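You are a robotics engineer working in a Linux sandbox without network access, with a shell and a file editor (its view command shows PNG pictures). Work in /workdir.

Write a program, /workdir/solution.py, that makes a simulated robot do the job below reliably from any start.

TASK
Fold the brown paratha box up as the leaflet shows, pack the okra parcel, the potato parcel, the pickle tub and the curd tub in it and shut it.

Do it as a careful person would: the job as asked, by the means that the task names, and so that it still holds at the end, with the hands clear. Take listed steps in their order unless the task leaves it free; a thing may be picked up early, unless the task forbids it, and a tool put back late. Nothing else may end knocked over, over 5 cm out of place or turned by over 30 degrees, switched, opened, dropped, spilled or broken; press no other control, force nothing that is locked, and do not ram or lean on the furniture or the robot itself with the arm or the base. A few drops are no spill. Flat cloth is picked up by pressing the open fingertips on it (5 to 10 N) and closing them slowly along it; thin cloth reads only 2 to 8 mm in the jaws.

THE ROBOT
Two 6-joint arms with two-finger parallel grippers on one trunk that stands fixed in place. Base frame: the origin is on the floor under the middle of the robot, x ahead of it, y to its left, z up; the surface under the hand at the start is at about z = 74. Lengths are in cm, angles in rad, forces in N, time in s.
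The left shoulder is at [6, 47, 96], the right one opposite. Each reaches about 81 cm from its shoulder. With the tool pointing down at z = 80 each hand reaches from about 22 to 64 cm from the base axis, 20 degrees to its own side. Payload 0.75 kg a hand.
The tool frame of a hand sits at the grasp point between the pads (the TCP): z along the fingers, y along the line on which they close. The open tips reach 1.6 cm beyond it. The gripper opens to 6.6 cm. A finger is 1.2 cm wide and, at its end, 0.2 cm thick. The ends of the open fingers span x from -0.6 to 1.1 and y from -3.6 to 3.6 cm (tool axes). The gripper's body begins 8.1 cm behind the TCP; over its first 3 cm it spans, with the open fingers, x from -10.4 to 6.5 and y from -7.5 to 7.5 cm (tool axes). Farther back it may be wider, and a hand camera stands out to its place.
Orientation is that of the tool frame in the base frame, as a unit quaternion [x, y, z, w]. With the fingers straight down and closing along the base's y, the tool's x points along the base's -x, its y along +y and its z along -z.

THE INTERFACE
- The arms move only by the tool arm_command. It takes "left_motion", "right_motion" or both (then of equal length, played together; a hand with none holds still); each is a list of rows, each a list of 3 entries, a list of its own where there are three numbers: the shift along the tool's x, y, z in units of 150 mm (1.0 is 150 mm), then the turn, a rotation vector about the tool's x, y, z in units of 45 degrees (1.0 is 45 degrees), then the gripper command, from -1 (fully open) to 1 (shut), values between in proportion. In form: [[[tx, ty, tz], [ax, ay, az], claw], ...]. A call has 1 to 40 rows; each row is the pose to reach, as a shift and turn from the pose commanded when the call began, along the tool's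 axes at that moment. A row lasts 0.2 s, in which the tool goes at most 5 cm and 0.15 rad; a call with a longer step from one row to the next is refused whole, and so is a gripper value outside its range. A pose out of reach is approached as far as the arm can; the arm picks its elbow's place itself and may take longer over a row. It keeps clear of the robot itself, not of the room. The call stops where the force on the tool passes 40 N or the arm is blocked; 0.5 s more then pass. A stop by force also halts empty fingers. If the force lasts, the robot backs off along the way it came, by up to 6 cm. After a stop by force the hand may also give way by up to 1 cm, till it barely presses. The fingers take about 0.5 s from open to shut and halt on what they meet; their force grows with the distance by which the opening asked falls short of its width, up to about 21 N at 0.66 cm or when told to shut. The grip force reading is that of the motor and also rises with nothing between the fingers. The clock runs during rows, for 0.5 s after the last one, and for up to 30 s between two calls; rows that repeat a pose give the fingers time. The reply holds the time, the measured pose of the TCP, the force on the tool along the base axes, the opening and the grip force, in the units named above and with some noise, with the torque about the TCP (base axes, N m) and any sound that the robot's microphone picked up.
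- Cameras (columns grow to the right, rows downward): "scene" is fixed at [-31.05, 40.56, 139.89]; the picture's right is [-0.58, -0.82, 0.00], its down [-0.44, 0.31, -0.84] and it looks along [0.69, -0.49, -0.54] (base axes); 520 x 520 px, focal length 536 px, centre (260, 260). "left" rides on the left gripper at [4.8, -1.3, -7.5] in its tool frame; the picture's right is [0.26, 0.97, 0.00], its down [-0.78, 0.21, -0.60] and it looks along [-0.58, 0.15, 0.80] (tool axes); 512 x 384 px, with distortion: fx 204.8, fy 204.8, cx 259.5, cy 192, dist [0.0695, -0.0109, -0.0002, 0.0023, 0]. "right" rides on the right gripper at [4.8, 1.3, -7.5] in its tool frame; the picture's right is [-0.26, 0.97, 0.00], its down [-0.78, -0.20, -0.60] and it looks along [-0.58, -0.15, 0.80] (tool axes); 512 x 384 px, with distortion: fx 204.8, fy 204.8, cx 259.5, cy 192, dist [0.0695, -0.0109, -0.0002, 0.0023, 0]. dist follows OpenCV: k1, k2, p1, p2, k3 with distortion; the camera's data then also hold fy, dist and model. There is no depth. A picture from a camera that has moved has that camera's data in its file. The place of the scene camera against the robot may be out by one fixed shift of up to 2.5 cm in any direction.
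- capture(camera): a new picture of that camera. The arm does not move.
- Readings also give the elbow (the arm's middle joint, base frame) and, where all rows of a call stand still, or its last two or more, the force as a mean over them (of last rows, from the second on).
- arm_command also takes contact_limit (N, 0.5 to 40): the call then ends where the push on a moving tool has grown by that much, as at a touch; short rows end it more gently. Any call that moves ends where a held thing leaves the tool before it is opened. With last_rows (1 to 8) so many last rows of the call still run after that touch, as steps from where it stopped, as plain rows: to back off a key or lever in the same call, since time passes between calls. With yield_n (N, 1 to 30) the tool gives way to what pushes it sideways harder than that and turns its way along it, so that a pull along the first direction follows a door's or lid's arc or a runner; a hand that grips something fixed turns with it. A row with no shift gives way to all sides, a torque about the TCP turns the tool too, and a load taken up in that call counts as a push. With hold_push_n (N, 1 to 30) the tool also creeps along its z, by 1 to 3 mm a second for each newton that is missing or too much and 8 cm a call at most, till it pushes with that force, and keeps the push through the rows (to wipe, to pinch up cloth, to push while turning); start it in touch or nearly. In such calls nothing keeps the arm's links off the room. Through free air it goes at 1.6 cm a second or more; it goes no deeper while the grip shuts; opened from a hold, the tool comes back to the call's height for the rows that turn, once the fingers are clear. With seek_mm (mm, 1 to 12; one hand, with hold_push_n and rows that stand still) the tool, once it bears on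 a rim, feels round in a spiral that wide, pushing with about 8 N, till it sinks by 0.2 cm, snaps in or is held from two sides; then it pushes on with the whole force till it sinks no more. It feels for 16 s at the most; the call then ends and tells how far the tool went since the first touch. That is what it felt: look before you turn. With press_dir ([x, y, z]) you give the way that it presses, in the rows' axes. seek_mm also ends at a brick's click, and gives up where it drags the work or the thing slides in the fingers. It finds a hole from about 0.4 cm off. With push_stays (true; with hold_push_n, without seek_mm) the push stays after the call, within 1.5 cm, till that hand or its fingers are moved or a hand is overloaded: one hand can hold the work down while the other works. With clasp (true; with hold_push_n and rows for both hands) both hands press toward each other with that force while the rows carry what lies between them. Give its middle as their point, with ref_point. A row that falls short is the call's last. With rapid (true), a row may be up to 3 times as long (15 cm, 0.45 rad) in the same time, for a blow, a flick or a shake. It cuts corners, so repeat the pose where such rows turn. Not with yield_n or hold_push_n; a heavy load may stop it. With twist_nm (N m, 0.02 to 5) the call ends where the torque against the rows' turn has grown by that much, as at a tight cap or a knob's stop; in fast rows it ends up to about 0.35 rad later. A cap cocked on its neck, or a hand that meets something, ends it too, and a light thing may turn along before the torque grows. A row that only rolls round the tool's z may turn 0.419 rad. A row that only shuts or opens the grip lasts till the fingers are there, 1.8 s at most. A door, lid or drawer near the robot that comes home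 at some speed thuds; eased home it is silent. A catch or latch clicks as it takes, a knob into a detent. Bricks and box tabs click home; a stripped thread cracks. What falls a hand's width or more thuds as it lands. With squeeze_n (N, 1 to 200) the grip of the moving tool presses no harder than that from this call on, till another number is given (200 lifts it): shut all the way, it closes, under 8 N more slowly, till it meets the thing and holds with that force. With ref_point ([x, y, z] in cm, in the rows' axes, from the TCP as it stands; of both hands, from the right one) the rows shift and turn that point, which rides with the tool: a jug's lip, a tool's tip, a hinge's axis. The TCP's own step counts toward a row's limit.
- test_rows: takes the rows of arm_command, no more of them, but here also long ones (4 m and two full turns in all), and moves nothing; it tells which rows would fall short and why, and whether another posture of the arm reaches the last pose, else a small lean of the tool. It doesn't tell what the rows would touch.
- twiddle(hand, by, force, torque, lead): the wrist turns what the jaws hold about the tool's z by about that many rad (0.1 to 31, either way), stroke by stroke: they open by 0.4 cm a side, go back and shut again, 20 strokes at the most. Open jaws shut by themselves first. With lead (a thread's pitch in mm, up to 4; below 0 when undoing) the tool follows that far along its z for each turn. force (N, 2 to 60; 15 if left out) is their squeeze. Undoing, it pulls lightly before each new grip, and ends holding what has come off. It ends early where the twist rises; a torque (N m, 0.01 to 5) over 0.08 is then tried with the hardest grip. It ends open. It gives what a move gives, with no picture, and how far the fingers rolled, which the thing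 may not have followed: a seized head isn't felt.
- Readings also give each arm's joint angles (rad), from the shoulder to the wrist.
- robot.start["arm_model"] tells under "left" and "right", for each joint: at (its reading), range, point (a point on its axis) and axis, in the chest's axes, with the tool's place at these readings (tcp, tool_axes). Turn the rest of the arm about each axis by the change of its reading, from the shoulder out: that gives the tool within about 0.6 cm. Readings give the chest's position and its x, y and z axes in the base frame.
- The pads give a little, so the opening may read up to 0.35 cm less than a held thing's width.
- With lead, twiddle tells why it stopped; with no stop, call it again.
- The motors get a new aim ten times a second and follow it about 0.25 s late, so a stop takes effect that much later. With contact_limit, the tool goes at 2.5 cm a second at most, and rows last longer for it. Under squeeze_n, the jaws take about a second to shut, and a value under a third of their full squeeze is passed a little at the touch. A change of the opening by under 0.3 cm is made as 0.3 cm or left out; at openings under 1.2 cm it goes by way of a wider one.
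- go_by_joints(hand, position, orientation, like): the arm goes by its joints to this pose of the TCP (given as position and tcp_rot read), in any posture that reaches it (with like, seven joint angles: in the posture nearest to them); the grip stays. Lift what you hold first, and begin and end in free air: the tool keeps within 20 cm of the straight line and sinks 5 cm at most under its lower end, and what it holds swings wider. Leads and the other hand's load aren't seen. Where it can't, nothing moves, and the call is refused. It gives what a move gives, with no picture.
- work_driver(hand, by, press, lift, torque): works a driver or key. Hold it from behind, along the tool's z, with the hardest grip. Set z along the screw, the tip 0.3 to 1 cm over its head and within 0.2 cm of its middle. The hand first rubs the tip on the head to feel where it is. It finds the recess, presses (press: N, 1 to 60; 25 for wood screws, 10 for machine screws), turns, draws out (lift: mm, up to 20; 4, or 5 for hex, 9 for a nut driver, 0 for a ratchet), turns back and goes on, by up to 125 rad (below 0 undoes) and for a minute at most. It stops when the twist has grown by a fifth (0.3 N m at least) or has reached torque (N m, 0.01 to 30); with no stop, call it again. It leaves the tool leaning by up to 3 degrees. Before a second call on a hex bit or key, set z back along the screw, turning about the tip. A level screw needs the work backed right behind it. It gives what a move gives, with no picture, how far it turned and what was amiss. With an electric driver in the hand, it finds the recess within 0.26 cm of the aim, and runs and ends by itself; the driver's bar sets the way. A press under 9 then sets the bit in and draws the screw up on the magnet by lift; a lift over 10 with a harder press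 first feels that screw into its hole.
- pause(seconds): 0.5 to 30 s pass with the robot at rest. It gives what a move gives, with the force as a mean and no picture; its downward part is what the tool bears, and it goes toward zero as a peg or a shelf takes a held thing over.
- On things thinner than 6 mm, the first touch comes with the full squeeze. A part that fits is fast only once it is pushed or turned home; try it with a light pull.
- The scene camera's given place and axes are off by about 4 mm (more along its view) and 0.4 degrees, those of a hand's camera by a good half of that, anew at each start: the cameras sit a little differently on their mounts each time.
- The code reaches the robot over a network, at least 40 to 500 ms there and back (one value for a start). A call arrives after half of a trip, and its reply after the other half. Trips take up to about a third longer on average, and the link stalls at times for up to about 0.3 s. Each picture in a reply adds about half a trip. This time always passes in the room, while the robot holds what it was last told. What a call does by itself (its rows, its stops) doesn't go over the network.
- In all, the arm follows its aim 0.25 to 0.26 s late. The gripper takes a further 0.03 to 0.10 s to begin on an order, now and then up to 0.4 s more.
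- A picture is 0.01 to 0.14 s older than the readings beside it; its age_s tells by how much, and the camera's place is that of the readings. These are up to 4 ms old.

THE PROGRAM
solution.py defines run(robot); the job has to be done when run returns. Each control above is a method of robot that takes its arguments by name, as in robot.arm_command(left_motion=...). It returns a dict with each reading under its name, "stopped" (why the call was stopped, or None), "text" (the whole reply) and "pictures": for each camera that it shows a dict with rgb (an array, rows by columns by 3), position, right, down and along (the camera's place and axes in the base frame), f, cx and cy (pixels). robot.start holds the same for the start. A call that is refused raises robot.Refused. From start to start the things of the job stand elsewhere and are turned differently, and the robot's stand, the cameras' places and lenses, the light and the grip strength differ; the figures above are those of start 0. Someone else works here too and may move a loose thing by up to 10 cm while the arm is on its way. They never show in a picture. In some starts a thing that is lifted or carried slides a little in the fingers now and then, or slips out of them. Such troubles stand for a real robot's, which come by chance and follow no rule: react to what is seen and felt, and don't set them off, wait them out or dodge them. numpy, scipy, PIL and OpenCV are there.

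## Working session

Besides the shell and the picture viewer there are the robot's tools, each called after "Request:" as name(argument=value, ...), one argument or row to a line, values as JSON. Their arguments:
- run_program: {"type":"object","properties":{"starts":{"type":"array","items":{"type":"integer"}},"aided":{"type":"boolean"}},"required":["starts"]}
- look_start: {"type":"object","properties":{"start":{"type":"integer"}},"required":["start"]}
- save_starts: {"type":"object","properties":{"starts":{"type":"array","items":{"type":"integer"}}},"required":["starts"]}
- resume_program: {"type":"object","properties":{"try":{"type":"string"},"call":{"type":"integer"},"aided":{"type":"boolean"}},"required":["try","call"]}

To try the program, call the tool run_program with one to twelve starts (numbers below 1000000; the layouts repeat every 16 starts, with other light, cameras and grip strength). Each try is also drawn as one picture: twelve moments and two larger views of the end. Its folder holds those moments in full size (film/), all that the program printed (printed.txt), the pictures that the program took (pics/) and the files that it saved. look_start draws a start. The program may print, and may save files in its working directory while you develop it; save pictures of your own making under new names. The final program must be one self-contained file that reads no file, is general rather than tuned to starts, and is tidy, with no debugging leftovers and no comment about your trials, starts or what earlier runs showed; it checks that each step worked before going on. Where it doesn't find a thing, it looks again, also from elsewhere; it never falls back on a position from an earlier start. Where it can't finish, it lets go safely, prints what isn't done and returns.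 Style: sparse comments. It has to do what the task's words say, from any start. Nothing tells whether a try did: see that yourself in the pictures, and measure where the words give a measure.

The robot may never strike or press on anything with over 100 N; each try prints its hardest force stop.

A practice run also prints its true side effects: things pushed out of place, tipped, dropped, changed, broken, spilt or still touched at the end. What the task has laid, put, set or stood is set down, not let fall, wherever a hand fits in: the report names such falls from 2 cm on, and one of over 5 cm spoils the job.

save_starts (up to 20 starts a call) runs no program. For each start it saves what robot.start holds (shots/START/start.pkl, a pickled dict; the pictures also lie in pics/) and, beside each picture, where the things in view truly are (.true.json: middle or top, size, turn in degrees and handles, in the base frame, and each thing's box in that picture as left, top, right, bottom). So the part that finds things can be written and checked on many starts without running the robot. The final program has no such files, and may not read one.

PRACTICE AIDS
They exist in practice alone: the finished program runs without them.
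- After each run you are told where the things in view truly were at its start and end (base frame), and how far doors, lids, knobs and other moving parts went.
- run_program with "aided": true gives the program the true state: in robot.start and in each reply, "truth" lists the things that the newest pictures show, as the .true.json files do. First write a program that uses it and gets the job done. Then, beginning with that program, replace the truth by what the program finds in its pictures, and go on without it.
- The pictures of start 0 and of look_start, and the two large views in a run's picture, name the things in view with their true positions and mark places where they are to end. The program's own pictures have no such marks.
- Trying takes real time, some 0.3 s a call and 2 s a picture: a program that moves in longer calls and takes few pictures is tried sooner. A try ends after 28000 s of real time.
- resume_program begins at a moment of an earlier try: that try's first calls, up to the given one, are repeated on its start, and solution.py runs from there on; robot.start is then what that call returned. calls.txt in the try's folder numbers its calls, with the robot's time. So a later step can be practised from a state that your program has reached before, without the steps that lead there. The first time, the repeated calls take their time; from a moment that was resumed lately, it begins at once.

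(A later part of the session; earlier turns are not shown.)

```bash
cd /workdir/src; ls; wc -l kin.py rig.py see.py eyes.py room.py shop.py works.py items.py pack.py job.py main.py; cat pack.py
```

```text
b0.py
b1.py
b2.py
b3.py
bench.pkl
c1.py
cks.py
dbg.py
ed.py
ends.py
eyes.py
f1.py
f10.py
f11.py
f2.py
f3.py
f4.py
f5.py
f6.py
f7.py
f8.py
f9.py
folds.py
go.sh
h1.py
h2.py
h3.py
h4.py
items.py
job.py
k1.py
k2.py
k3.py
k4.py
k5.py
kin.py
lg.py
lg2.py
lib.py
main.py
mk.sh
o1.py
o2.py
o3.py
o4.py
p1.py
p2.py
pack.py
ph.py
plot.py
probes
q1.py
q2.py
q3.py
r1.py
rig.py
room.py
rooms.py
see.py
shop.py
smoke_probe.py
sw.py
t1.py
t10.py
t11.py
t12.py
t13.py
t14.py
t15.py
t16.py
t17.py
t2.py
t3.py
t4.py
t5.py
t6.py
t7.py
t8.py
t9.py
tail_pics.py
tidy.py
u1.py
u2.py
u3.py
u4.py
works.py
   173 kin.py
   191 rig.py
   339 see.py
   105 eyes.py
    36 room.py
   347 shop.py
   448 works.py
   113 items.py
   313 pack.py
    60 job.py
    14 main.py
  2139 total


class Shut(Work):
    """Lifts the lid over from behind, then spans it with the open fingers, which bend its flap in behind the front wall."""

    title, tries = "shut the lid with its flaps inside", 5
    options = [(0,), (12,), (24,), (-12,)]
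    shapes = [{}, {"back wall": 90, "lid": 20}, {"front wall": 0}]  # the last stands for the box sliding forward
    SWING = [(25, 10, 16), (45, 14, 14), (65, 16, 11), (80, 18, 9), (90, 20, 8), (90, 35, 9), (90, 50, 12), (90, 62, 14.5)]
    LOOKOUTS = (7, 25, 19), (-10, 24, 22)
    LOOSE, SPRUNG = {"back wall": (0, 96), "lid": (15, 99), "lid flap": (0, 99)}, (25, 38)

    @staticmethod
    def hinge(card, skew):
        return Crease(card, (0, -9.95), (0, -1), 1, skew)

    @staticmethod
    def spanning(k, lid, lean, gap, off=0.15):
        return k.pose(1, *on_lid(90, lid, 14.52, off), lean, gap)

    def tucking(self, k, lid, flap):
        along, down = vec(4.8, 0.2) + 3.2 * polar(flap)
        return self.spanning(k, lid, math.degrees(math.atan2(down, along)) + lid - 90, math.hypot(along, down))

    def lifting(self, k, wall, lid, flap):
        """The way of the shut fingers down behind the lid, in under it and up with it."""
        swing = [station for station in self.SWING if sum(station[:2]) > min(wall + lid + 5, 135)]
        under, end = on_lid(wall, lid, swing[0][2], 3), on_lid(wall, lid, 19.22)
        if wall + lid < 30:
            under = vec(21, np.clip(end[1] - 1.2, 0.5, 1.5))
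        behind = max(under[0], end[0], end[0] + 4.5 * polar(wall + lid + flap)[0]) + 2.2
        entry = [k.pose(0, *place, -50, 0) for place in ((behind, max(16, under[1])), (behind, max(2.5, under[1])), under)]
        return entry, [k.pose(1, *on_lid(w, l, d, 0.15), -50 + 0.6 * max(0, w + l - 125), 0) for w, l, d in swing]

    def poses(self, card, skew):
        k, slid = self.hinge(card, skew), self.hinge(card.posed(card.place + card.towards(0, 3)), skew)
        entry, swing = self.lifting(k, 18, 0, 60)
        look = Crease(card, (-5, -4), (0, -1), 1).pose(0, 0, 18, 0, 0)
        ways = [look] + entry + swing[::2] + [self.spanning(slid, 62, -34, FULL_GAP), self.tucking(slid, 81, 100), self.spanning(slid, 90, 0, 3)]
        return [("right", p, R) for p, R, _ in ways]

    def observe(self, lowest, *guesses):
        """Has the left hand look at the lid from two places in front of the box; tells if it was made out."""
        card, shop, was = self.card, self.shop, self.card.state
        for wall, lid in guesses:
            card.state = was.copy()
            card["back wall"], card["lid"] = wall, lid
            shop.touched(dict(self.LOOSE, **{"back wall": (lowest, 96)}))
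            for place in self.LOOKOUTS:
                shop.fly("left", *shop.vantage("left", card.at(0, 3, 3), card.at(*place)))
                share = shop.track("left")
            if share >= shop.SEEN:
                break
        self.rig.park("left", shop.over)
        return share >= shop.SEEN

    def done(self):
        return self.card["back wall"] + self.card["lid"] > 173 and self.card["lid flap"] > 60

    def do(self, skew):
        card, shop = self.card, self.shop
        k = self.hinge(card, skew)
        entry, swing = self.lifting(k, card["back wall"], card["lid"], card["lid flap"])
        shop.fly("right", *entry[0])
        self.go(*entry[1:], squeeze_n=200, within=0.3)
        try:
            self.move(*swing, step=1.5)
            self.move(*(self.spanning(k, 62, -34, gap) for gap in (0, 3, FULL_GAP)))
            card.state[:2] += card.towards(0, 2)[:2]
            if not self.observe(84, (90, 52)):
                raise Balked
            self.tuck(self.hinge(card, skew))
        except Balked:
            card["back wall"], card["lid"] = self.SPRUNG
            shop.touched(self.LOOSE)
            raise

    def tuck(self, k):
        self.go(*(self.spanning(k, lid, lean, FULL_GAP) for lid, lean in ((62, -34), (66, -10), (70, 5))), step=0.8)
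        for stations in (((70, 75), (70, 90), (70, 105), (70, 113)), ((75, 113), (80, 113)), ((81, 100),)):
            self.move(*(self.tucking(k, *station) for station in stations), step=0.3)
        self.move(*(self.spanning(k, *station) for station in ((82, 12, 5.6), (82, -8, 5.6), (85, -5, 3), (90, 0, 3))), step=0.6)
        self.move(*[self.spanning(k, 90, 0, 3)] * 2, push=-8 * UP)
        self.card["lid flap"] = 86
        self.move(self.spanning(k, 90, 0, 3, 2), step=1)
        self.move(self.spanning(k, 90, 0, 3, 14))

    def check(self, option):
        return self.observe(0, (90, 90), self.SPRUNG) and self.done()


Carry = collections.namedtuple("Carry", "item hand grasp source target")


class Pack(Shut):
    """Carries the things into the box; what one hand cannot bring there is first set down between the hands."""

    title = "pack the box"
    GRASPS = list(itertools.product((0, 12, 24, -12), (0, 5, -5)))
    HAULS = list(itertools.product((0, 12, -12), (10, 13, 16, 19, 22, -10, -13, -16, -19, -22)))
    SPOTS = np.mgrid[24:53:2.0, -22:23:2.0].reshape(2, -1).T
    SEARCH = [(45, 14), (42, -6), (42, 32), (58, 8), (36, -26), (30, 10)]

    def __init__(self, shop, items):
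        super().__init__(shop)
        self.items, self.overview, self.misses = items, None, collections.Counter()

    def liking(self, places):
        return super().liking(places) + np.minimum(-31 - places[:, 1], 0) / 4

    def slot(self, item, card):
        x, y, heading = item.slot
        return vec(*card.at(x, y, 0.2), card.heading + math.radians(heading))

    def poses(self, card, skew):
        return super().poses(card, skew) + [("right", *self.hold(self.slot(item, card), skew, 0)) for item in self.items[:2]]

    def packed(self, item):
        if item.place is None:
            return False
        off = item.place - self.slot(item, self.card)
        return np.abs(off[:2] @ rot_z(self.card.heading)[:2, :2]).max() < 1.1 and (isinstance(item, Tub) or abs(math.sin(off[3])) < 0.2)

    def check(self, option):
        return all(map(self.packed, self.items))

    @staticmethod
    def hold(places, skew, tilt):
        """The pose of a hand that holds a thing at this place, with the fingers leaning sideways and along their closing line."""
        R = rot_z(places[..., 3] - math.pi / 2) @ rot_about(0, math.radians(tilt)) @ DOWN @ rot_y(math.radians(skew))
        return places[..., :3] + (1.1 + 0.012 * abs(tilt)) * UP - R @ vec(0.3, 0, 1.55), R

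    def in_box(self, points):
        """How far points lie inside the walls of the box."""
        return 9.45 - np.abs((points[..., :2] - self.card.centre[:2]) @ rot_z(self.card.heading)[:2, :2]).max(-1)

    def free(self, item, points):
        """How far points are from the other things and the walls of the box."""
        others = [other.apart(points) for other in self.items if other is not item and other.place is not None]
        return np.minimum.reduce(others + [np.abs(self.in_box(points))])

    def spare(self, hand, places, grasp):
        p, R = self.hold(places, *grasp)
        return np.minimum(self.rig.arms[hand].slack(p, R), self.rig.arms[hand].slack(p + 7 * UP, R))

    def ease(self, hand, item, places):
        """For each grasp and place: the merit of the best way round to hold the thing, and the place turned that way."""
        turned = places[:, None] + item.TURNS[:, None] * (0, 0, 0, 1)
        tips = np.array([(x * (item.WIDTH / 2 + 0.7), y * 0.7, 0) for x in (1, -1) for y in (1, -1)])
        room = self.free(item, turned[..., None, :3] + tips @ rot_z(-turned[..., 3])).min(-1) + 0.5
        merit = []
        for skew, tilt in self.GRASPS:
            slack = np.minimum(self.spare(hand, turned, (skew, tilt)), np.minimum(room, 1))
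            spin = np.abs(self.rig.arms[hand].joints_for(*self.hold(turned, skew, tilt))[0][..., 5])
            cost = 0.1 * spin + abs(skew) / 120 + abs(tilt) / 6 + 0.25 * self.misses[item, hand, (skew, tilt)]
            merit.append(slack - 1 + 4 * np.minimum(slack - 0.2, 0) - cost)
        return np.max(merit, -1), turned[np.arange(len(places)), np.argmax(merit, -1)]

    def leg(self, hand, item, sources, targets):
        """The merits of carries from a place to places, or from places to a place, and a function that gives one of them."""
        (take, sources), (put, targets) = self.ease(hand, item, sources), self.ease(hand, item, targets)
        merit, grasp = (take + put).max(0), (take + put).argmax(0)
        return merit, lambda k: Carry(item, hand, self.GRASPS[grasp[k]], *(ends[grasp[k], k % ends.shape[1]] for ends in (sources, targets)))

    def spots(self, item):
        """Places on the bare table where a thing can be set down."""
        headings = np.radians(np.arange(0, 180, 30) if isinstance(item, Parcel) else [0])
        places = np.array([(x, y, TABLE, heading) for x, y in self.SPOTS for heading in headings])
        points, room, view = item.outline(places, 1.5, 0.7), self.shop.room, self.overview
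        pixels = view.project(points)
        covered = (view.sample(view.clear, pixels) - view.sample(view.bare, pixels)).mean(1)
        slack = np.minimum.reduce([room.clearance(points), points[..., 0].min(1) - room.edge, self.free(item, points).min(1) - 1,
                                   -2 - self.in_box(points).max(1), 2 - 6 * covered])
        return places[slack > 0], np.minimum(slack[slack > 0], 1.5) / 2

    def carry(self, item, aside=False):
        """The next carry of a thing on its way into the box; with `aside`, one that ends on the table."""
        here, slot = item.place[None], self.slot(item, self.card)[None]
        merit, carry = max((self.leg(hand, item, here, slot) for hand in HANDS), key=lambda leg: leg[0][0])
        best, way = -np.inf if aside else merit[0], carry(0)
        spots, liking = self.spots(item) if best < -2 else ([], [])
        if len(spots):
            onward = np.maximum(*(self.leg(hand, item, spots, slot)[0] for hand in HANDS)) + liking - 1
            for hand in HANDS:
                merit, carry = self.leg(hand, item, here, spots)
                if (merit + onward).max() > best:
                    best, way = (merit + onward).max(), carry((merit + onward).argmax())
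        if best < -25:
            raise Trouble("the hands do not reach the " + item.name)
        return way

    def haul(self, item):
        """For a thing that only leaning fingers reach: a slide along their closing line, till they can stand upright."""
        ways = []
        for hand, turn, (skew, tilt) in itertools.product(HANDS, item.TURNS, self.HAULS):
            source = item.place + (0, 0, 0, turn)
            targets = source - np.sign(tilt) * np.arange(1.5, 12, 0.25)[:, None] * vec(*polar(math.degrees(source[3])), 0, 0)
            near, slack = self.spare(hand, targets, (skew, 0)) > 0.6, self.spare(hand, source, (skew, tilt))
            if near.any() and slack > -0.2:
                cost = abs(tilt) / 10 + abs(skew) / 120 + near.argmax() / 40 + 0.25 * self.misses[item, hand, (skew, tilt)]
                ways.append((cost - 3 * min(slack, 0.2), Carry(item, hand, (skew, tilt), source, targets[near.argmax()])))
        if not ways:
            raise Trouble("the hands do not reach the " + item.name)
        return min(ways, key=lambda way: way[0])[1]

    def route(self, item):
        """What to move next for the sake of a thing: the thing itself, or another that bars its way."""
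        turned = item.place + item.TURNS[:, None] * (0, 0, 0, 1)
        if max(self.spare(hand, turned, grasp).max() for hand in HANDS for grasp in self.GRASPS) > 0:
            return self.carry(item)
        way = self.haul(item)
        track = item.outline(np.linspace(way.source, way.target, 6), 0.6, 0)
        barring = [other for other in self.items if other is not item and other.place is not None and other.apart(track).min() < 0]
        return self.carry(barring[0], aside=True) if barring else way

    def foot(self, point):
        return TABLE + (0.2 if self.in_box(point) > 0 else 0.4 if self.shop.room.clearance(point[None] * (1, 1, 0) + TABLE * UP) < -1 else 0)

    def sight(self, item, view, near, reach):
        """Looks for a thing round a place, but not where another one has shown more plainly; tells if it is there."""
        score, place = item.spot(view, vec(*near[:2], self.foot(near[:3])), reach)
        if score > 0.55:
            score, place = item.spot(view, vec(*place[:2], self.foot(place[:3])), 0.5)
        rivals = [other.score for other in self.items if other is not item and other.place is not None and other.apart(place) < 1.5]
        if score <= max(rivals + [0.55]):
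            return False
        item.score, item.place = score, place
        return True

    def find(self, item):
        """Looks for a thing round where it was last seen, then all over the table."""
        shop = self.shop
        for x, y in ([] if item.place is None else [item.place[:2]]) + self.SEARCH + [self.card.centre[:2]]:
            hand, target = HANDS[int(y < -12)], vec(x, y, TABLE + 2)
            self.rig.park(partner(hand), shop.over)
            shop.fly(hand, *shop.vantage(hand, target, target + (-10, 5 if hand == "left" else -5, 22)))
            self.overview = shop.eyes.view(hand)
            found = [other for other in self.items if (other is item or not self.packed(other)) and self.sight(other, self.overview, target, 27)]
            if item in found:
                return
        raise Trouble("the %s was not found" % item.name)

    def fetch(self, item, hand, grasp, source, target):
        """Hovers over a thing, and moves it if it is where the hand expects it."""
        rig, shop = self.rig, self.shop
        (p, R), gap = self.hold(source, *grasp), 6.2 - 0.035 * abs(grasp[1])
        rig.park(partner(hand), shop.over)
        shop.fly(hand, p + 8 * UP, R, gap)
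        seen = self.sight(item, shop.eyes.view(hand), source, 12)
        turn = wrap(2 * (item.place[3] - source[3])) / 2 if isinstance(item, Parcel) else 0
        if seen and (np.linalg.norm(item.place[:2] - source[:2]) > 1.3 or abs(turn) > 0.15):
            return
        self.misses[item, hand, grasp] += 1
        if not seen:
            return self.find(item)
        source = vec(*item.place[:3], source[3] + turn)
        p, R = self.hold(source, *grasp)
        self.go((p + 3 * UP, R), hand=hand)
        self.move((p, R), hand=hand, step=1.0)
        if rig.pose(hand)[0][2] > p[2] + 0.7:
            raise Balked
        rig.grip(hand, 0, squeeze_n=5)
        rig.grip(hand, 0)
        if grasp in self.HAULS:
            stations = zip(np.linspace(source, target, 7)[1:], np.linspace(grasp[1], 0, 7)[1:])
            arrived = rig.go(hand, *(self.hold(place, grasp[0], tilt) for place, tilt in stations), step=0.6, within=0.3)
        elif not (arrived := self.bring(hand, item, *self.hold(target, *grasp))):
            self.bring(hand, item, p, R)
        p, R = rig.goal(hand)
        rig.grip(hand, min(rig.gap(hand) + 1.0, FULL_GAP))
        self.move((p + 3 * UP, R), (p + 8 * UP, R, gap), hand=hand)
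        item.place = target if arrived else vec(*p[:2], *item.place[2:])
        view = shop.eyes.view(hand)
        self.recheck(view)
        if not (arrived and self.sight(item, view, target, 6)):
            self.find(item)

    def recheck(self, view):
        """Takes a proper look at the box if a picture suggests that it has moved."""
        card = self.card.posed()
        seen = len(card.outline_in(view, card.state)[0]) > 120 and card.track([view], {}) > 0.7
        if seen and np.abs((card.place - self.card.place) * (1, 1, 12)).max() > 1:
            self.shop.touched()
            self.shop.look_from(*self.poses(self.card, 0)[0])

    def holds(self, hand, item):
        return item.WIDTH - 0.9 < self.rig.gap(hand) < item.WIDTH + 0.7

    def bring(self, hand, item, p, R):
        """Lifts the held thing no higher than need be and sets it down at a pose; tells if nothing went amiss."""
        rig = self.rig
        p0, R0 = rig.goal(hand)
        height = p[2] + (7.5 if self.in_box(np.linspace(p0, p, 12)).max() > -8 else 4.9)
        return (self.holds(hand, item) and rig.go(hand, (vec(*p0[:2], height), R0), within=0.3, carrying=True)
                and self.holds(hand, item) and rig.fly(hand, p + 4 * UP, R, 0, height, carrying=True)
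                and rig.go(hand, (p + 3.1 * UP, R), carrying=True) and self.holds(hand, item)
                and rig.move(hand, (p + 0.05 * UP, R), step=0.8, carrying=True))

    def do(self, skew):
        for item in self.items:
            for _ in range(12):
                if item.place is None:
                    self.find(item)
                if self.packed(item):
                    break
                way = self.route(item)
                try:
                    self.fetch(*way)
                except Balked:
                    self.shop.withdraw(1.2)
                    self.find(way.item)
            else:
                raise Trouble("could not pack the " + item.name)
```

```bash
cd /workdir/src; cat shop.py; cat job.py; cat main.py
```

```text
class Balked(Exception):
    """A hand was stopped on its way, or does not reach."""


class Crease:
    """Hand poses at a crease of the box; `out` points along the flat flap. One fingertip is inside, one outside."""

    def __init__(self, card, point, out, side, skew=0):
        self.point, self.out, self.side, self.skew = card.at(*point), card.towards(*out), side, skew

    def offset(self, finger, gap):
        return vec(0.4 - np.clip(self.skew / 20, -0.5, 0.5), -finger * self.side * gap / 2, 1.55)

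    def pose(self, finger, along, height, lean, gap, ask=None):
        """The inner (-1) or outer (1) fingertip, or their middle (0), at this place."""
        upright = axes(-UP, -self.side * self.out) @ rot_y(math.radians(self.skew))
        R = rot(np.cross(self.out, UP) * math.radians(lean)) @ upright
        return self.point + along * self.out + height * UP - R @ self.offset(finger, gap), R, gap if ask is None else ask

    def between(self, outer, inner, less=0.0):
        span = np.subtract(outer, inner)
        gap = np.linalg.norm(span)
        return self.pose(1, *outer, math.degrees(math.atan2(span[1], span[0])), gap, max(0.01, gap - less))


class Work:
    """A step on the box, with the hand poses and box shapes that it needs. The first pose is the one to look from."""

    hand, side, tries = "right", 1, 6
    options, shapes, unsure = [(0,)], [{}], {}

    def __init__(self, shop):
        self.shop, self.rig, self.card = shop, shop.rig, shop.card
        self.handicap = dict.fromkeys(self.options, 0.0)
        self.trim, self.failures = np.zeros(3), []

    def cost(self, option):
        return self.handicap[option] + abs(option[0]) / 25

    def blame(self, option, place):
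        self.handicap[option] += 0.4
        self.failures.append(place)

    def liking(self, places):
        """Places at which the step has failed are liked less."""
        return -0.5 * sum(np.exp(-(((places - place) * (1, 1, 15)) ** 2).sum(1) / 12) for place in self.failures)

    def gained(self):
        return False

    def check(self, option):
        self.shop.look_from(*self.shop.aside(self, option))
        self.shop.hover(self, option)
        return self.done()

    def go(self, *ways, hand=None, **options):
        if not self.rig.go(hand or self.hand, *ways, **options):
            raise Balked

    def move(self, *ways, hand=None, **options):
        if not self.rig.move(hand or self.hand, *ways, **options):
            raise Balked

    def tip(self, k, finger, hand=None):
        p, R = self.rig.pose(hand or self.hand)
        d = p + R @ k.offset(finger, self.rig.gap(hand or self.hand)) - k.point
        return d @ k.out, d[2]

    def bear(self, k, ways, want, gain=0.0, step=1.0, turn=0.06, **options):
        """Follows waypoints while the inner fingertip presses; the push is trimmed towards the wanted force."""
        rig = self.rig
        done = rig.move(self.hand, *ways, step=step, turn=turn, push=want + self.trim, at=k.offset(-1, rig.gap(self.hand)), **options)
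        if done:
            self.trim = self.trim + gain * np.clip(want + rig.force(self.hand), -8, 8)
        return done


class Drag(Work):
    """Slides the box by a raised side."""

    options = list(itertools.product((0, 15, -15), (0, 5, -5), (1, -1)))
    GRIP, PLACES = 1.5, np.mgrid[24:53:1.0, -44:-3:1.5, -0.7:0.71:0.07].reshape(3, -1).T

    def cost(self, option):
        skew, along, side = option
        if self.card["left side" if side > 0 else "right side"] < 55:
            return np.inf
        return super().cost(option) + abs(along) / 10 + (side < 0) / 2

    def places(self):
        return self.PLACES

    @staticmethod
    def crease(card, skew, along, side):
        return Crease(card, (9.6 * side, along), (side, 0), side, skew)

    def poses(self, card, *option):
        k = self.crease(card, *option)
        return [("right", *k.pose(0, 0, height, 0, 0)[:2]) for height in (14, self.GRIP)]

    def along(self, places, option):
        return [self.poses(self.card.posed(place), *option)[1] for place in places]

    def do(self, place, *option):
        ways = [pose[1:] for pose in self.along(np.linspace(self.card.place, place, 5), option)]
        self.slide(self.crease(self.card, *option), ways)
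        self.card.state[[0, 1, 5]] = place
        self.move((ways[-1][0] + 7 * UP, ways[-1][1]))

    def slide(self, k, ways):
        name = "left side" if k.side > 0 else "right side"
        middle = 2.6 * math.cos(math.radians(self.card[name]))
        self.shop.touched({name: (50, 100)})
        self.go(k.pose(0, middle, 7.5, 0, 5), k.pose(0, middle, self.GRIP, 0, 5), squeeze_n=200)
        self.move(k.pose(0, 0, self.GRIP, 0, 0.3, 0), step=0.4)
        self.rig.grip(self.hand, 0)
        self.go(*ways[1:], step=2.0, turn=0.06)
        self.rig.grip(self.hand, 5)


class Shove(Drag):
    """Slides the box without turning it, with the fingertips pressed on its floor."""

    options, GRIP = list(itertools.product((0, 15, -15), (-7, -2), (0, 5, -5))), 0.17

    def cost(self, option):
        return Work.cost(self, option) + (option[1] + 7) / 5 + abs(option[2]) / 8 + 0.8

    def places(self):
        return np.unique(self.PLACES * (1, 1, 0), axis=0) + (0, 0, self.card.heading)

    @staticmethod
    def crease(card, skew, along, across):
        return Crease(card, (across, along), (1, 0), 1, skew)

    def slide(self, k, ways):
        self.shop.touched()
        self.go(k.pose(0, 0, 7.5, 0, 0.4), k.pose(0, 0, 1, 0, 0.4), within=0.3)
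        self.move(*ways[:1] * 3, *ways[1:], step=1.0, push=-8 * UP)
        p, R = ways[-1]
        self.move((p + (p - self.rig.pose(self.hand)[0]) * (1, 1, 0), R), step=1.0, push=-8 * UP)
        self.move((self.rig.pose(self.hand)[0] + UP, R))


class Shop:
    """Brings the box to where a step can be done, looks at it, and has the step done until it shows."""

    SEEN = 0.55

    def __init__(self, rig, eyes, room):
        self.rig, self.eyes, self.card, self.room = rig, eyes, eyes.card, room
        self.unsure, self.views, self.seen_from, self.slides, self.trying = {}, [], None, (), None

    @property
    def over(self):
        """A height at which the hands pass over the box."""
        return max(self.card.rim()[:, 2].max() + 5.5, TABLE + 11)

    def reach(self, poses, places):
        """By about how many cm the hands can pass through these poses, shifted and turned by each of the places."""
        turn, shift = rot_z(places[:, 2]), places * (1, 1, 0)
        slack, spins = np.full(len(places), 2.0), {hand: np.zeros(len(places)) for hand in HANDS}
        for hand, p, R in poses:
            live, arm = slack > -2, self.rig.arms[hand]
            p, R = turn[live] @ p + shift[live], turn[live] @ R
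            spin = arm.joints_for(p, R)[0][:, 5]
            wound, spins[hand][live] = np.abs(spin - spins[hand][live]) > math.pi, spin
            slack[live] = np.minimum(slack[live], np.where(wound, -5, self.room.hand_slack(arm, p, R)))
        return slack

    def slack(self, work, option, places):
        return self.reach(work.poses(self.card.posed(np.zeros(3)), *option), places)

    def room_for(self, shapes, places):
        rims = np.vstack([self.card.posed(np.zeros(3), shape).rim()[::2] for shape in shapes])
        return self.room.box_slack(rims @ rot_z(places[:, 2]).swapaxes(1, 2) + (places * (1, 1, 0))[:, None])

    def rate(self, work, places):
        """The best option for each place, with its slack and its merit."""
        slack = np.array([self.slack(work, option, places) for option in work.options])
        merit = np.minimum(slack, 0.7 + 0.4 * (slack - 0.7)) + 3 * np.minimum(slack - 0.2, 0)
        merit -= np.array([work.cost(option) for option in work.options])[:, None]
        best, each = merit.argmax(0), np.arange(len(places))
        return best, slack[best, each], merit[best, each]

    @staticmethod
    def comfort(room):
        return 3 * np.minimum(room - 0.5, 0) + 0.4 * np.minimum(room, 4)

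    def plan(self, work):
        """How and where to slide the box for a step; None if it is best left where it is."""
        here = self.card.place[None]
        (_, (slack,), (merit,)), room = self.rate(work, here), self.room_for(work.shapes, here)[0]
        merit += work.liking(here)
        if slack > 0 and room > 0.8 and merit > -1.2:
            return None
        for drag in map(copy.copy, self.slides):
            start = np.array([self.slack(drag, option, here)[0] - 2 * drag.handicap[option] - 10 * np.isinf(drag.cost(option))
                              for option in drag.options])
            if start.max() > -1:
                break
        else:
            return None
        drag.options = [option for option, slack in zip(drag.options, start) if slack >= min(start.max(), 0.3)]
        places = drag.places()
        rooms = self.room_for([{}] + work.shapes, places)
        places, rooms = places[rooms > -1], rooms[rooms > -1]
        _, _, merits = self.rate(work, places)
        holds, _, holding = self.rate(drag, places)
        merits += work.liking(places) + self.comfort(rooms) + np.minimum(holding, 0)
        merits -= np.linalg.norm((places - here) * (1, 1, 20), axis=1) / 40
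        least = min(self.room_for([{}], here)[0], 0) - 0.3
        for k in np.argsort(-merits)[:1500]:
            if merits[k] < merit + self.comfort(room) + 0.4:
                break
            way, hold = np.linspace(here[0], places[k], 9), drag.options[holds[k]]
            if self.room_for([{}], way[1:]).min() > least:
                if self.reach(drag.along(way, hold), np.zeros((1, 3))) > min(start.max(), 0) - 0.3:
                    return drag, places[k], hold
        return None

    def vantage(self, hand, target, wish):
        """The pose nearest to a wished place from which a hand's camera faces the target."""
        ps = wish + np.mgrid[-12:13:3, -12:13:3, 0:1].reshape(3, -1).T
        options = [(p, self.eyes.facing(p, target, roll), roll) for p in ps for roll in range(-90, 91, 30)]
        p, R, roll = (np.array(column) for column in zip(*options))
        slack = np.minimum(self.room.hand_slack(self.rig.arms[hand], p, R), 10 * (-0.55 - R[:, 2, 2]))
        best = (20 * np.minimum(slack - 1, 0) - np.linalg.norm(p - wish, axis=1) - np.abs(roll) / 20).argmax()
        return p[best], R[best]

    def fly(self, hand, p, R, gap=FULL_GAP):
        if not self.rig.fly(hand, p, R, gap, self.over):
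            raise Balked

    def touched(self, hinges=()):
        self.unsure.update(hinges)
        self.views = []

    def track(self, hand):
        """Updates the box from a new picture and the last ones since it was touched; tells how well it fits."""
        card, was = self.card, self.card.state.copy()
        unsure = {name: span for name, span in self.unsure.items() if name not in card.locked}
        self.views = self.views[-2:] + [self.eyes.view(hand)]
        share = card.track(self.views, unsure)
        if share < 0.7 and len(self.views) > 1:
            card.state, self.views = was.copy(), self.views[-1:]
            share = card.track(self.views, unsure)
        if share < self.SEEN:
            card.state, self.views = was, []
        self.seen_from = self.rig.goal(hand)
        return share

    def watch(self, hand):
        """Updates the box from a hand's camera; looks from elsewhere if it is not plainly where it was thought to be."""
        card, was = self.card, self.card.state.copy()
        if self.track(hand) < 0.7 or np.abs((card.state - was)[[0, 1, 5]] * (1, 1, 8)).max() > 3:
            sign = 1 if hand == "left" else -1
            for aside in ((-6, 10 * sign), (4, 14 * sign), (-8, 0), None):
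                if aside is None:
                    raise Trouble("the box was lost from sight")
                wish = vec(*(card.centre[:2] + aside), max(self.over + 4, TABLE + 24))
                self.fly(hand, *self.vantage(hand, card.at(0, -3), wish))
                if self.track(hand) >= self.SEEN:
                    break
        if len(self.views) > 1:
            self.unsure = {}

    @staticmethod
    def near(one, other):
        return np.linalg.norm(one[0] - other[0]) < 4 and np.linalg.norm(rotvec(one[1].T @ other[1])) < 0.35

    def look_from(self, hand, p, R):
        """Looks at the box from about this pose, unless the hand has just done so; tells if it had."""
        self.rig.park(partner(hand), self.over)
        self.rig.pin(partner(hand))
        if not self.near((p, R), self.rig.goal(hand)):
            self.fly(hand, p, R)
        self.rig.pin(hand)
        if self.views and self.near(self.seen_from, self.rig.goal(hand)):
            return True
        self.watch(hand)
        return False

    def aside(self, work, option):
        """The pose from which a step is watched, swung to one side, where the angles of the flaps show better."""
        hand, p, R = work.poses(self.card, *option)[0]
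        for angle in (36, -36, 26, -26, 16):
            turn = rot(R[:, 0] * math.radians(angle * work.side))
            pose = vec(*p[:2], TABLE) + turn[:, 2] / turn[2, 2] * (max(p[2], self.over + 1) - TABLE), turn @ R
            if self.room.hand_slack(self.rig.arms[hand], *pose) > 0.2:
                return (hand, *pose)
        return hand, p, R

    def hover(self, work, option):
        """Has the hand wait over its work, and look at the box from there."""
        for _ in range(3):
            if self.look_from(*work.poses(self.card, *option)[0]):
                return
        self.fly(*work.poses(self.card, *option)[0])

    def approach(self, work):
        for attempt in range(4):
            plan = self.plan(work) if attempt < 3 else None
            if plan:
                drag, place, hold = plan
                self.trying = drag, hold
                self.hover(drag, hold)
                drag.do(place, *hold)
            option = work.options[self.rate(work, self.card.place[None])[0][0]]
            self.trying = work, option
            before = self.slack(work, option, self.card.place[None])[0]
            if before > -1.5:
                self.hover(work, option)
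                if self.slack(work, option, self.card.place[None])[0] > min(before, 0.3) - 0.6:
                    return option
        raise Balked

    def withdraw(self, wider=FULL_GAP):
        """Lets go and lifts both hands off the box."""
        self.touched()
        for hand in HANDS:
            p, R = self.rig.pose(hand)
            if p[2] < self.over - 1:
                p = p + 0.8 * UP
                self.rig.move(hand, (p, R), (p, R), *[(p, R, min(self.rig.gap(hand) + wider, FULL_GAP))] * 3)
                back = p - 4 * R[:, 2]
                self.rig.move(hand, (back, R), (vec(*back[:2], max(self.over, back[2])), R), step=2)

    def carry_out(self, work):
        self.slides = Drag(self), Shove(self)
        for _ in range(work.tries):
            try:
                option = self.approach(work)
                self.touched(work.unsure)
                work.do(*option)
                self.touched()
                if work.check(option):
                    return
                if not work.gained():
                    work.blame(option, self.card.place)
            except Balked:
                step, option = self.trying
                step.blame(option, self.card.place)
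                self.withdraw()
        raise Trouble("could not " + work.title)


class Job:
    def __init__(self, robot):
        self.rig = Rig(robot)
        self.eyes = Eyes(self.rig)
        self.shop = None
        self.steps = [self.survey, self.sides, self.ears, self.inner_wall, self.front_wall, self.roll, self.lid_flaps,
                      self.back_ears, self.back_wall, self.pack, self.shut]

    def survey(self):
        views = self.eyes.calibrate()
        self.shop = Shop(self.rig, self.eyes, Room(views, self.eyes.card))

    def easiest_first(self, works):
        shop = self.shop
        while works:
            here = shop.card.place[None]
            work = max(works, key=lambda w: shop.rate(w, here)[2][0] + 3 * min(shop.room_for(w.shapes, here)[0], 0))
            shop.carry_out(work)
            works.remove(work)

    def sides(self):
        self.easiest_first([Fold(self.shop, name + " side", (9.6 * s, 0), (s, 0), s, 5.19, 171, 87, (2, -2, -5, 5))
                            for name, s in (("left", 1), ("right", -1))])

    def ears(self):
        self.easiest_first([Ear(self.shop, sx, sy) for sx in (-1, 1) for sy in (1, -1)])

    def inner_wall(self):
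        self.shop.carry_out(Fold(self.shop, "inner wall", (0, 15.375), (0, 1), -1, 5.315, 152, 65, (-2, 0, 2)))

    def front_wall(self):
        self.shop.carry_out(FrontWall(self.shop))

    def roll(self):
        self.shop.carry_out(Roll(self.shop))

    def lid_flaps(self):
        works = [Fold(self.shop, name + " lid wing", (9.24 * s, -26.5), (s, 0), s, 4.52, 174, 88, (0, 2, -2))
                 for name, s in (("left", 1), ("right", -1))]
        self.easiest_first(works + [Fold(self.shop, "lid flap", (0, -34.45), (0, -1), 1, 4.49, 120, 55, (0, 2, -2))])

    def back_ears(self):
        self.shop.carry_out(BackEars(self.shop))

    def back_wall(self):
        try:
            self.shop.carry_out(BackWall(self.shop))
        except Trouble:
            self.back_ears()
            self.shop.carry_out(BackWall(self.shop))

    def pack(self):
        self.shop.carry_out(Pack(self.shop, order()))

    def shut(self):
        self.shop.carry_out(Shut(self.shop))
        for hand in HANDS:
            self.rig.park(hand, self.shop.over)


def run(robot):
    job = Job(robot)
    for number, step in enumerate(job.steps):
        try:
            step()
        except (Trouble, Balked, robot.Refused) as trouble:
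            print("Stopped:", str(trouble) or "a hand was held up on its way")
            print("Not done:", ", ".join(step.__name__.replace("_", " ") for step in job.steps[number:]))
            if job.shop:
                job.shop.withdraw(1.2 if step == job.pack else FULL_GAP)
            return
    print("The box is folded, packed and shut.")
```

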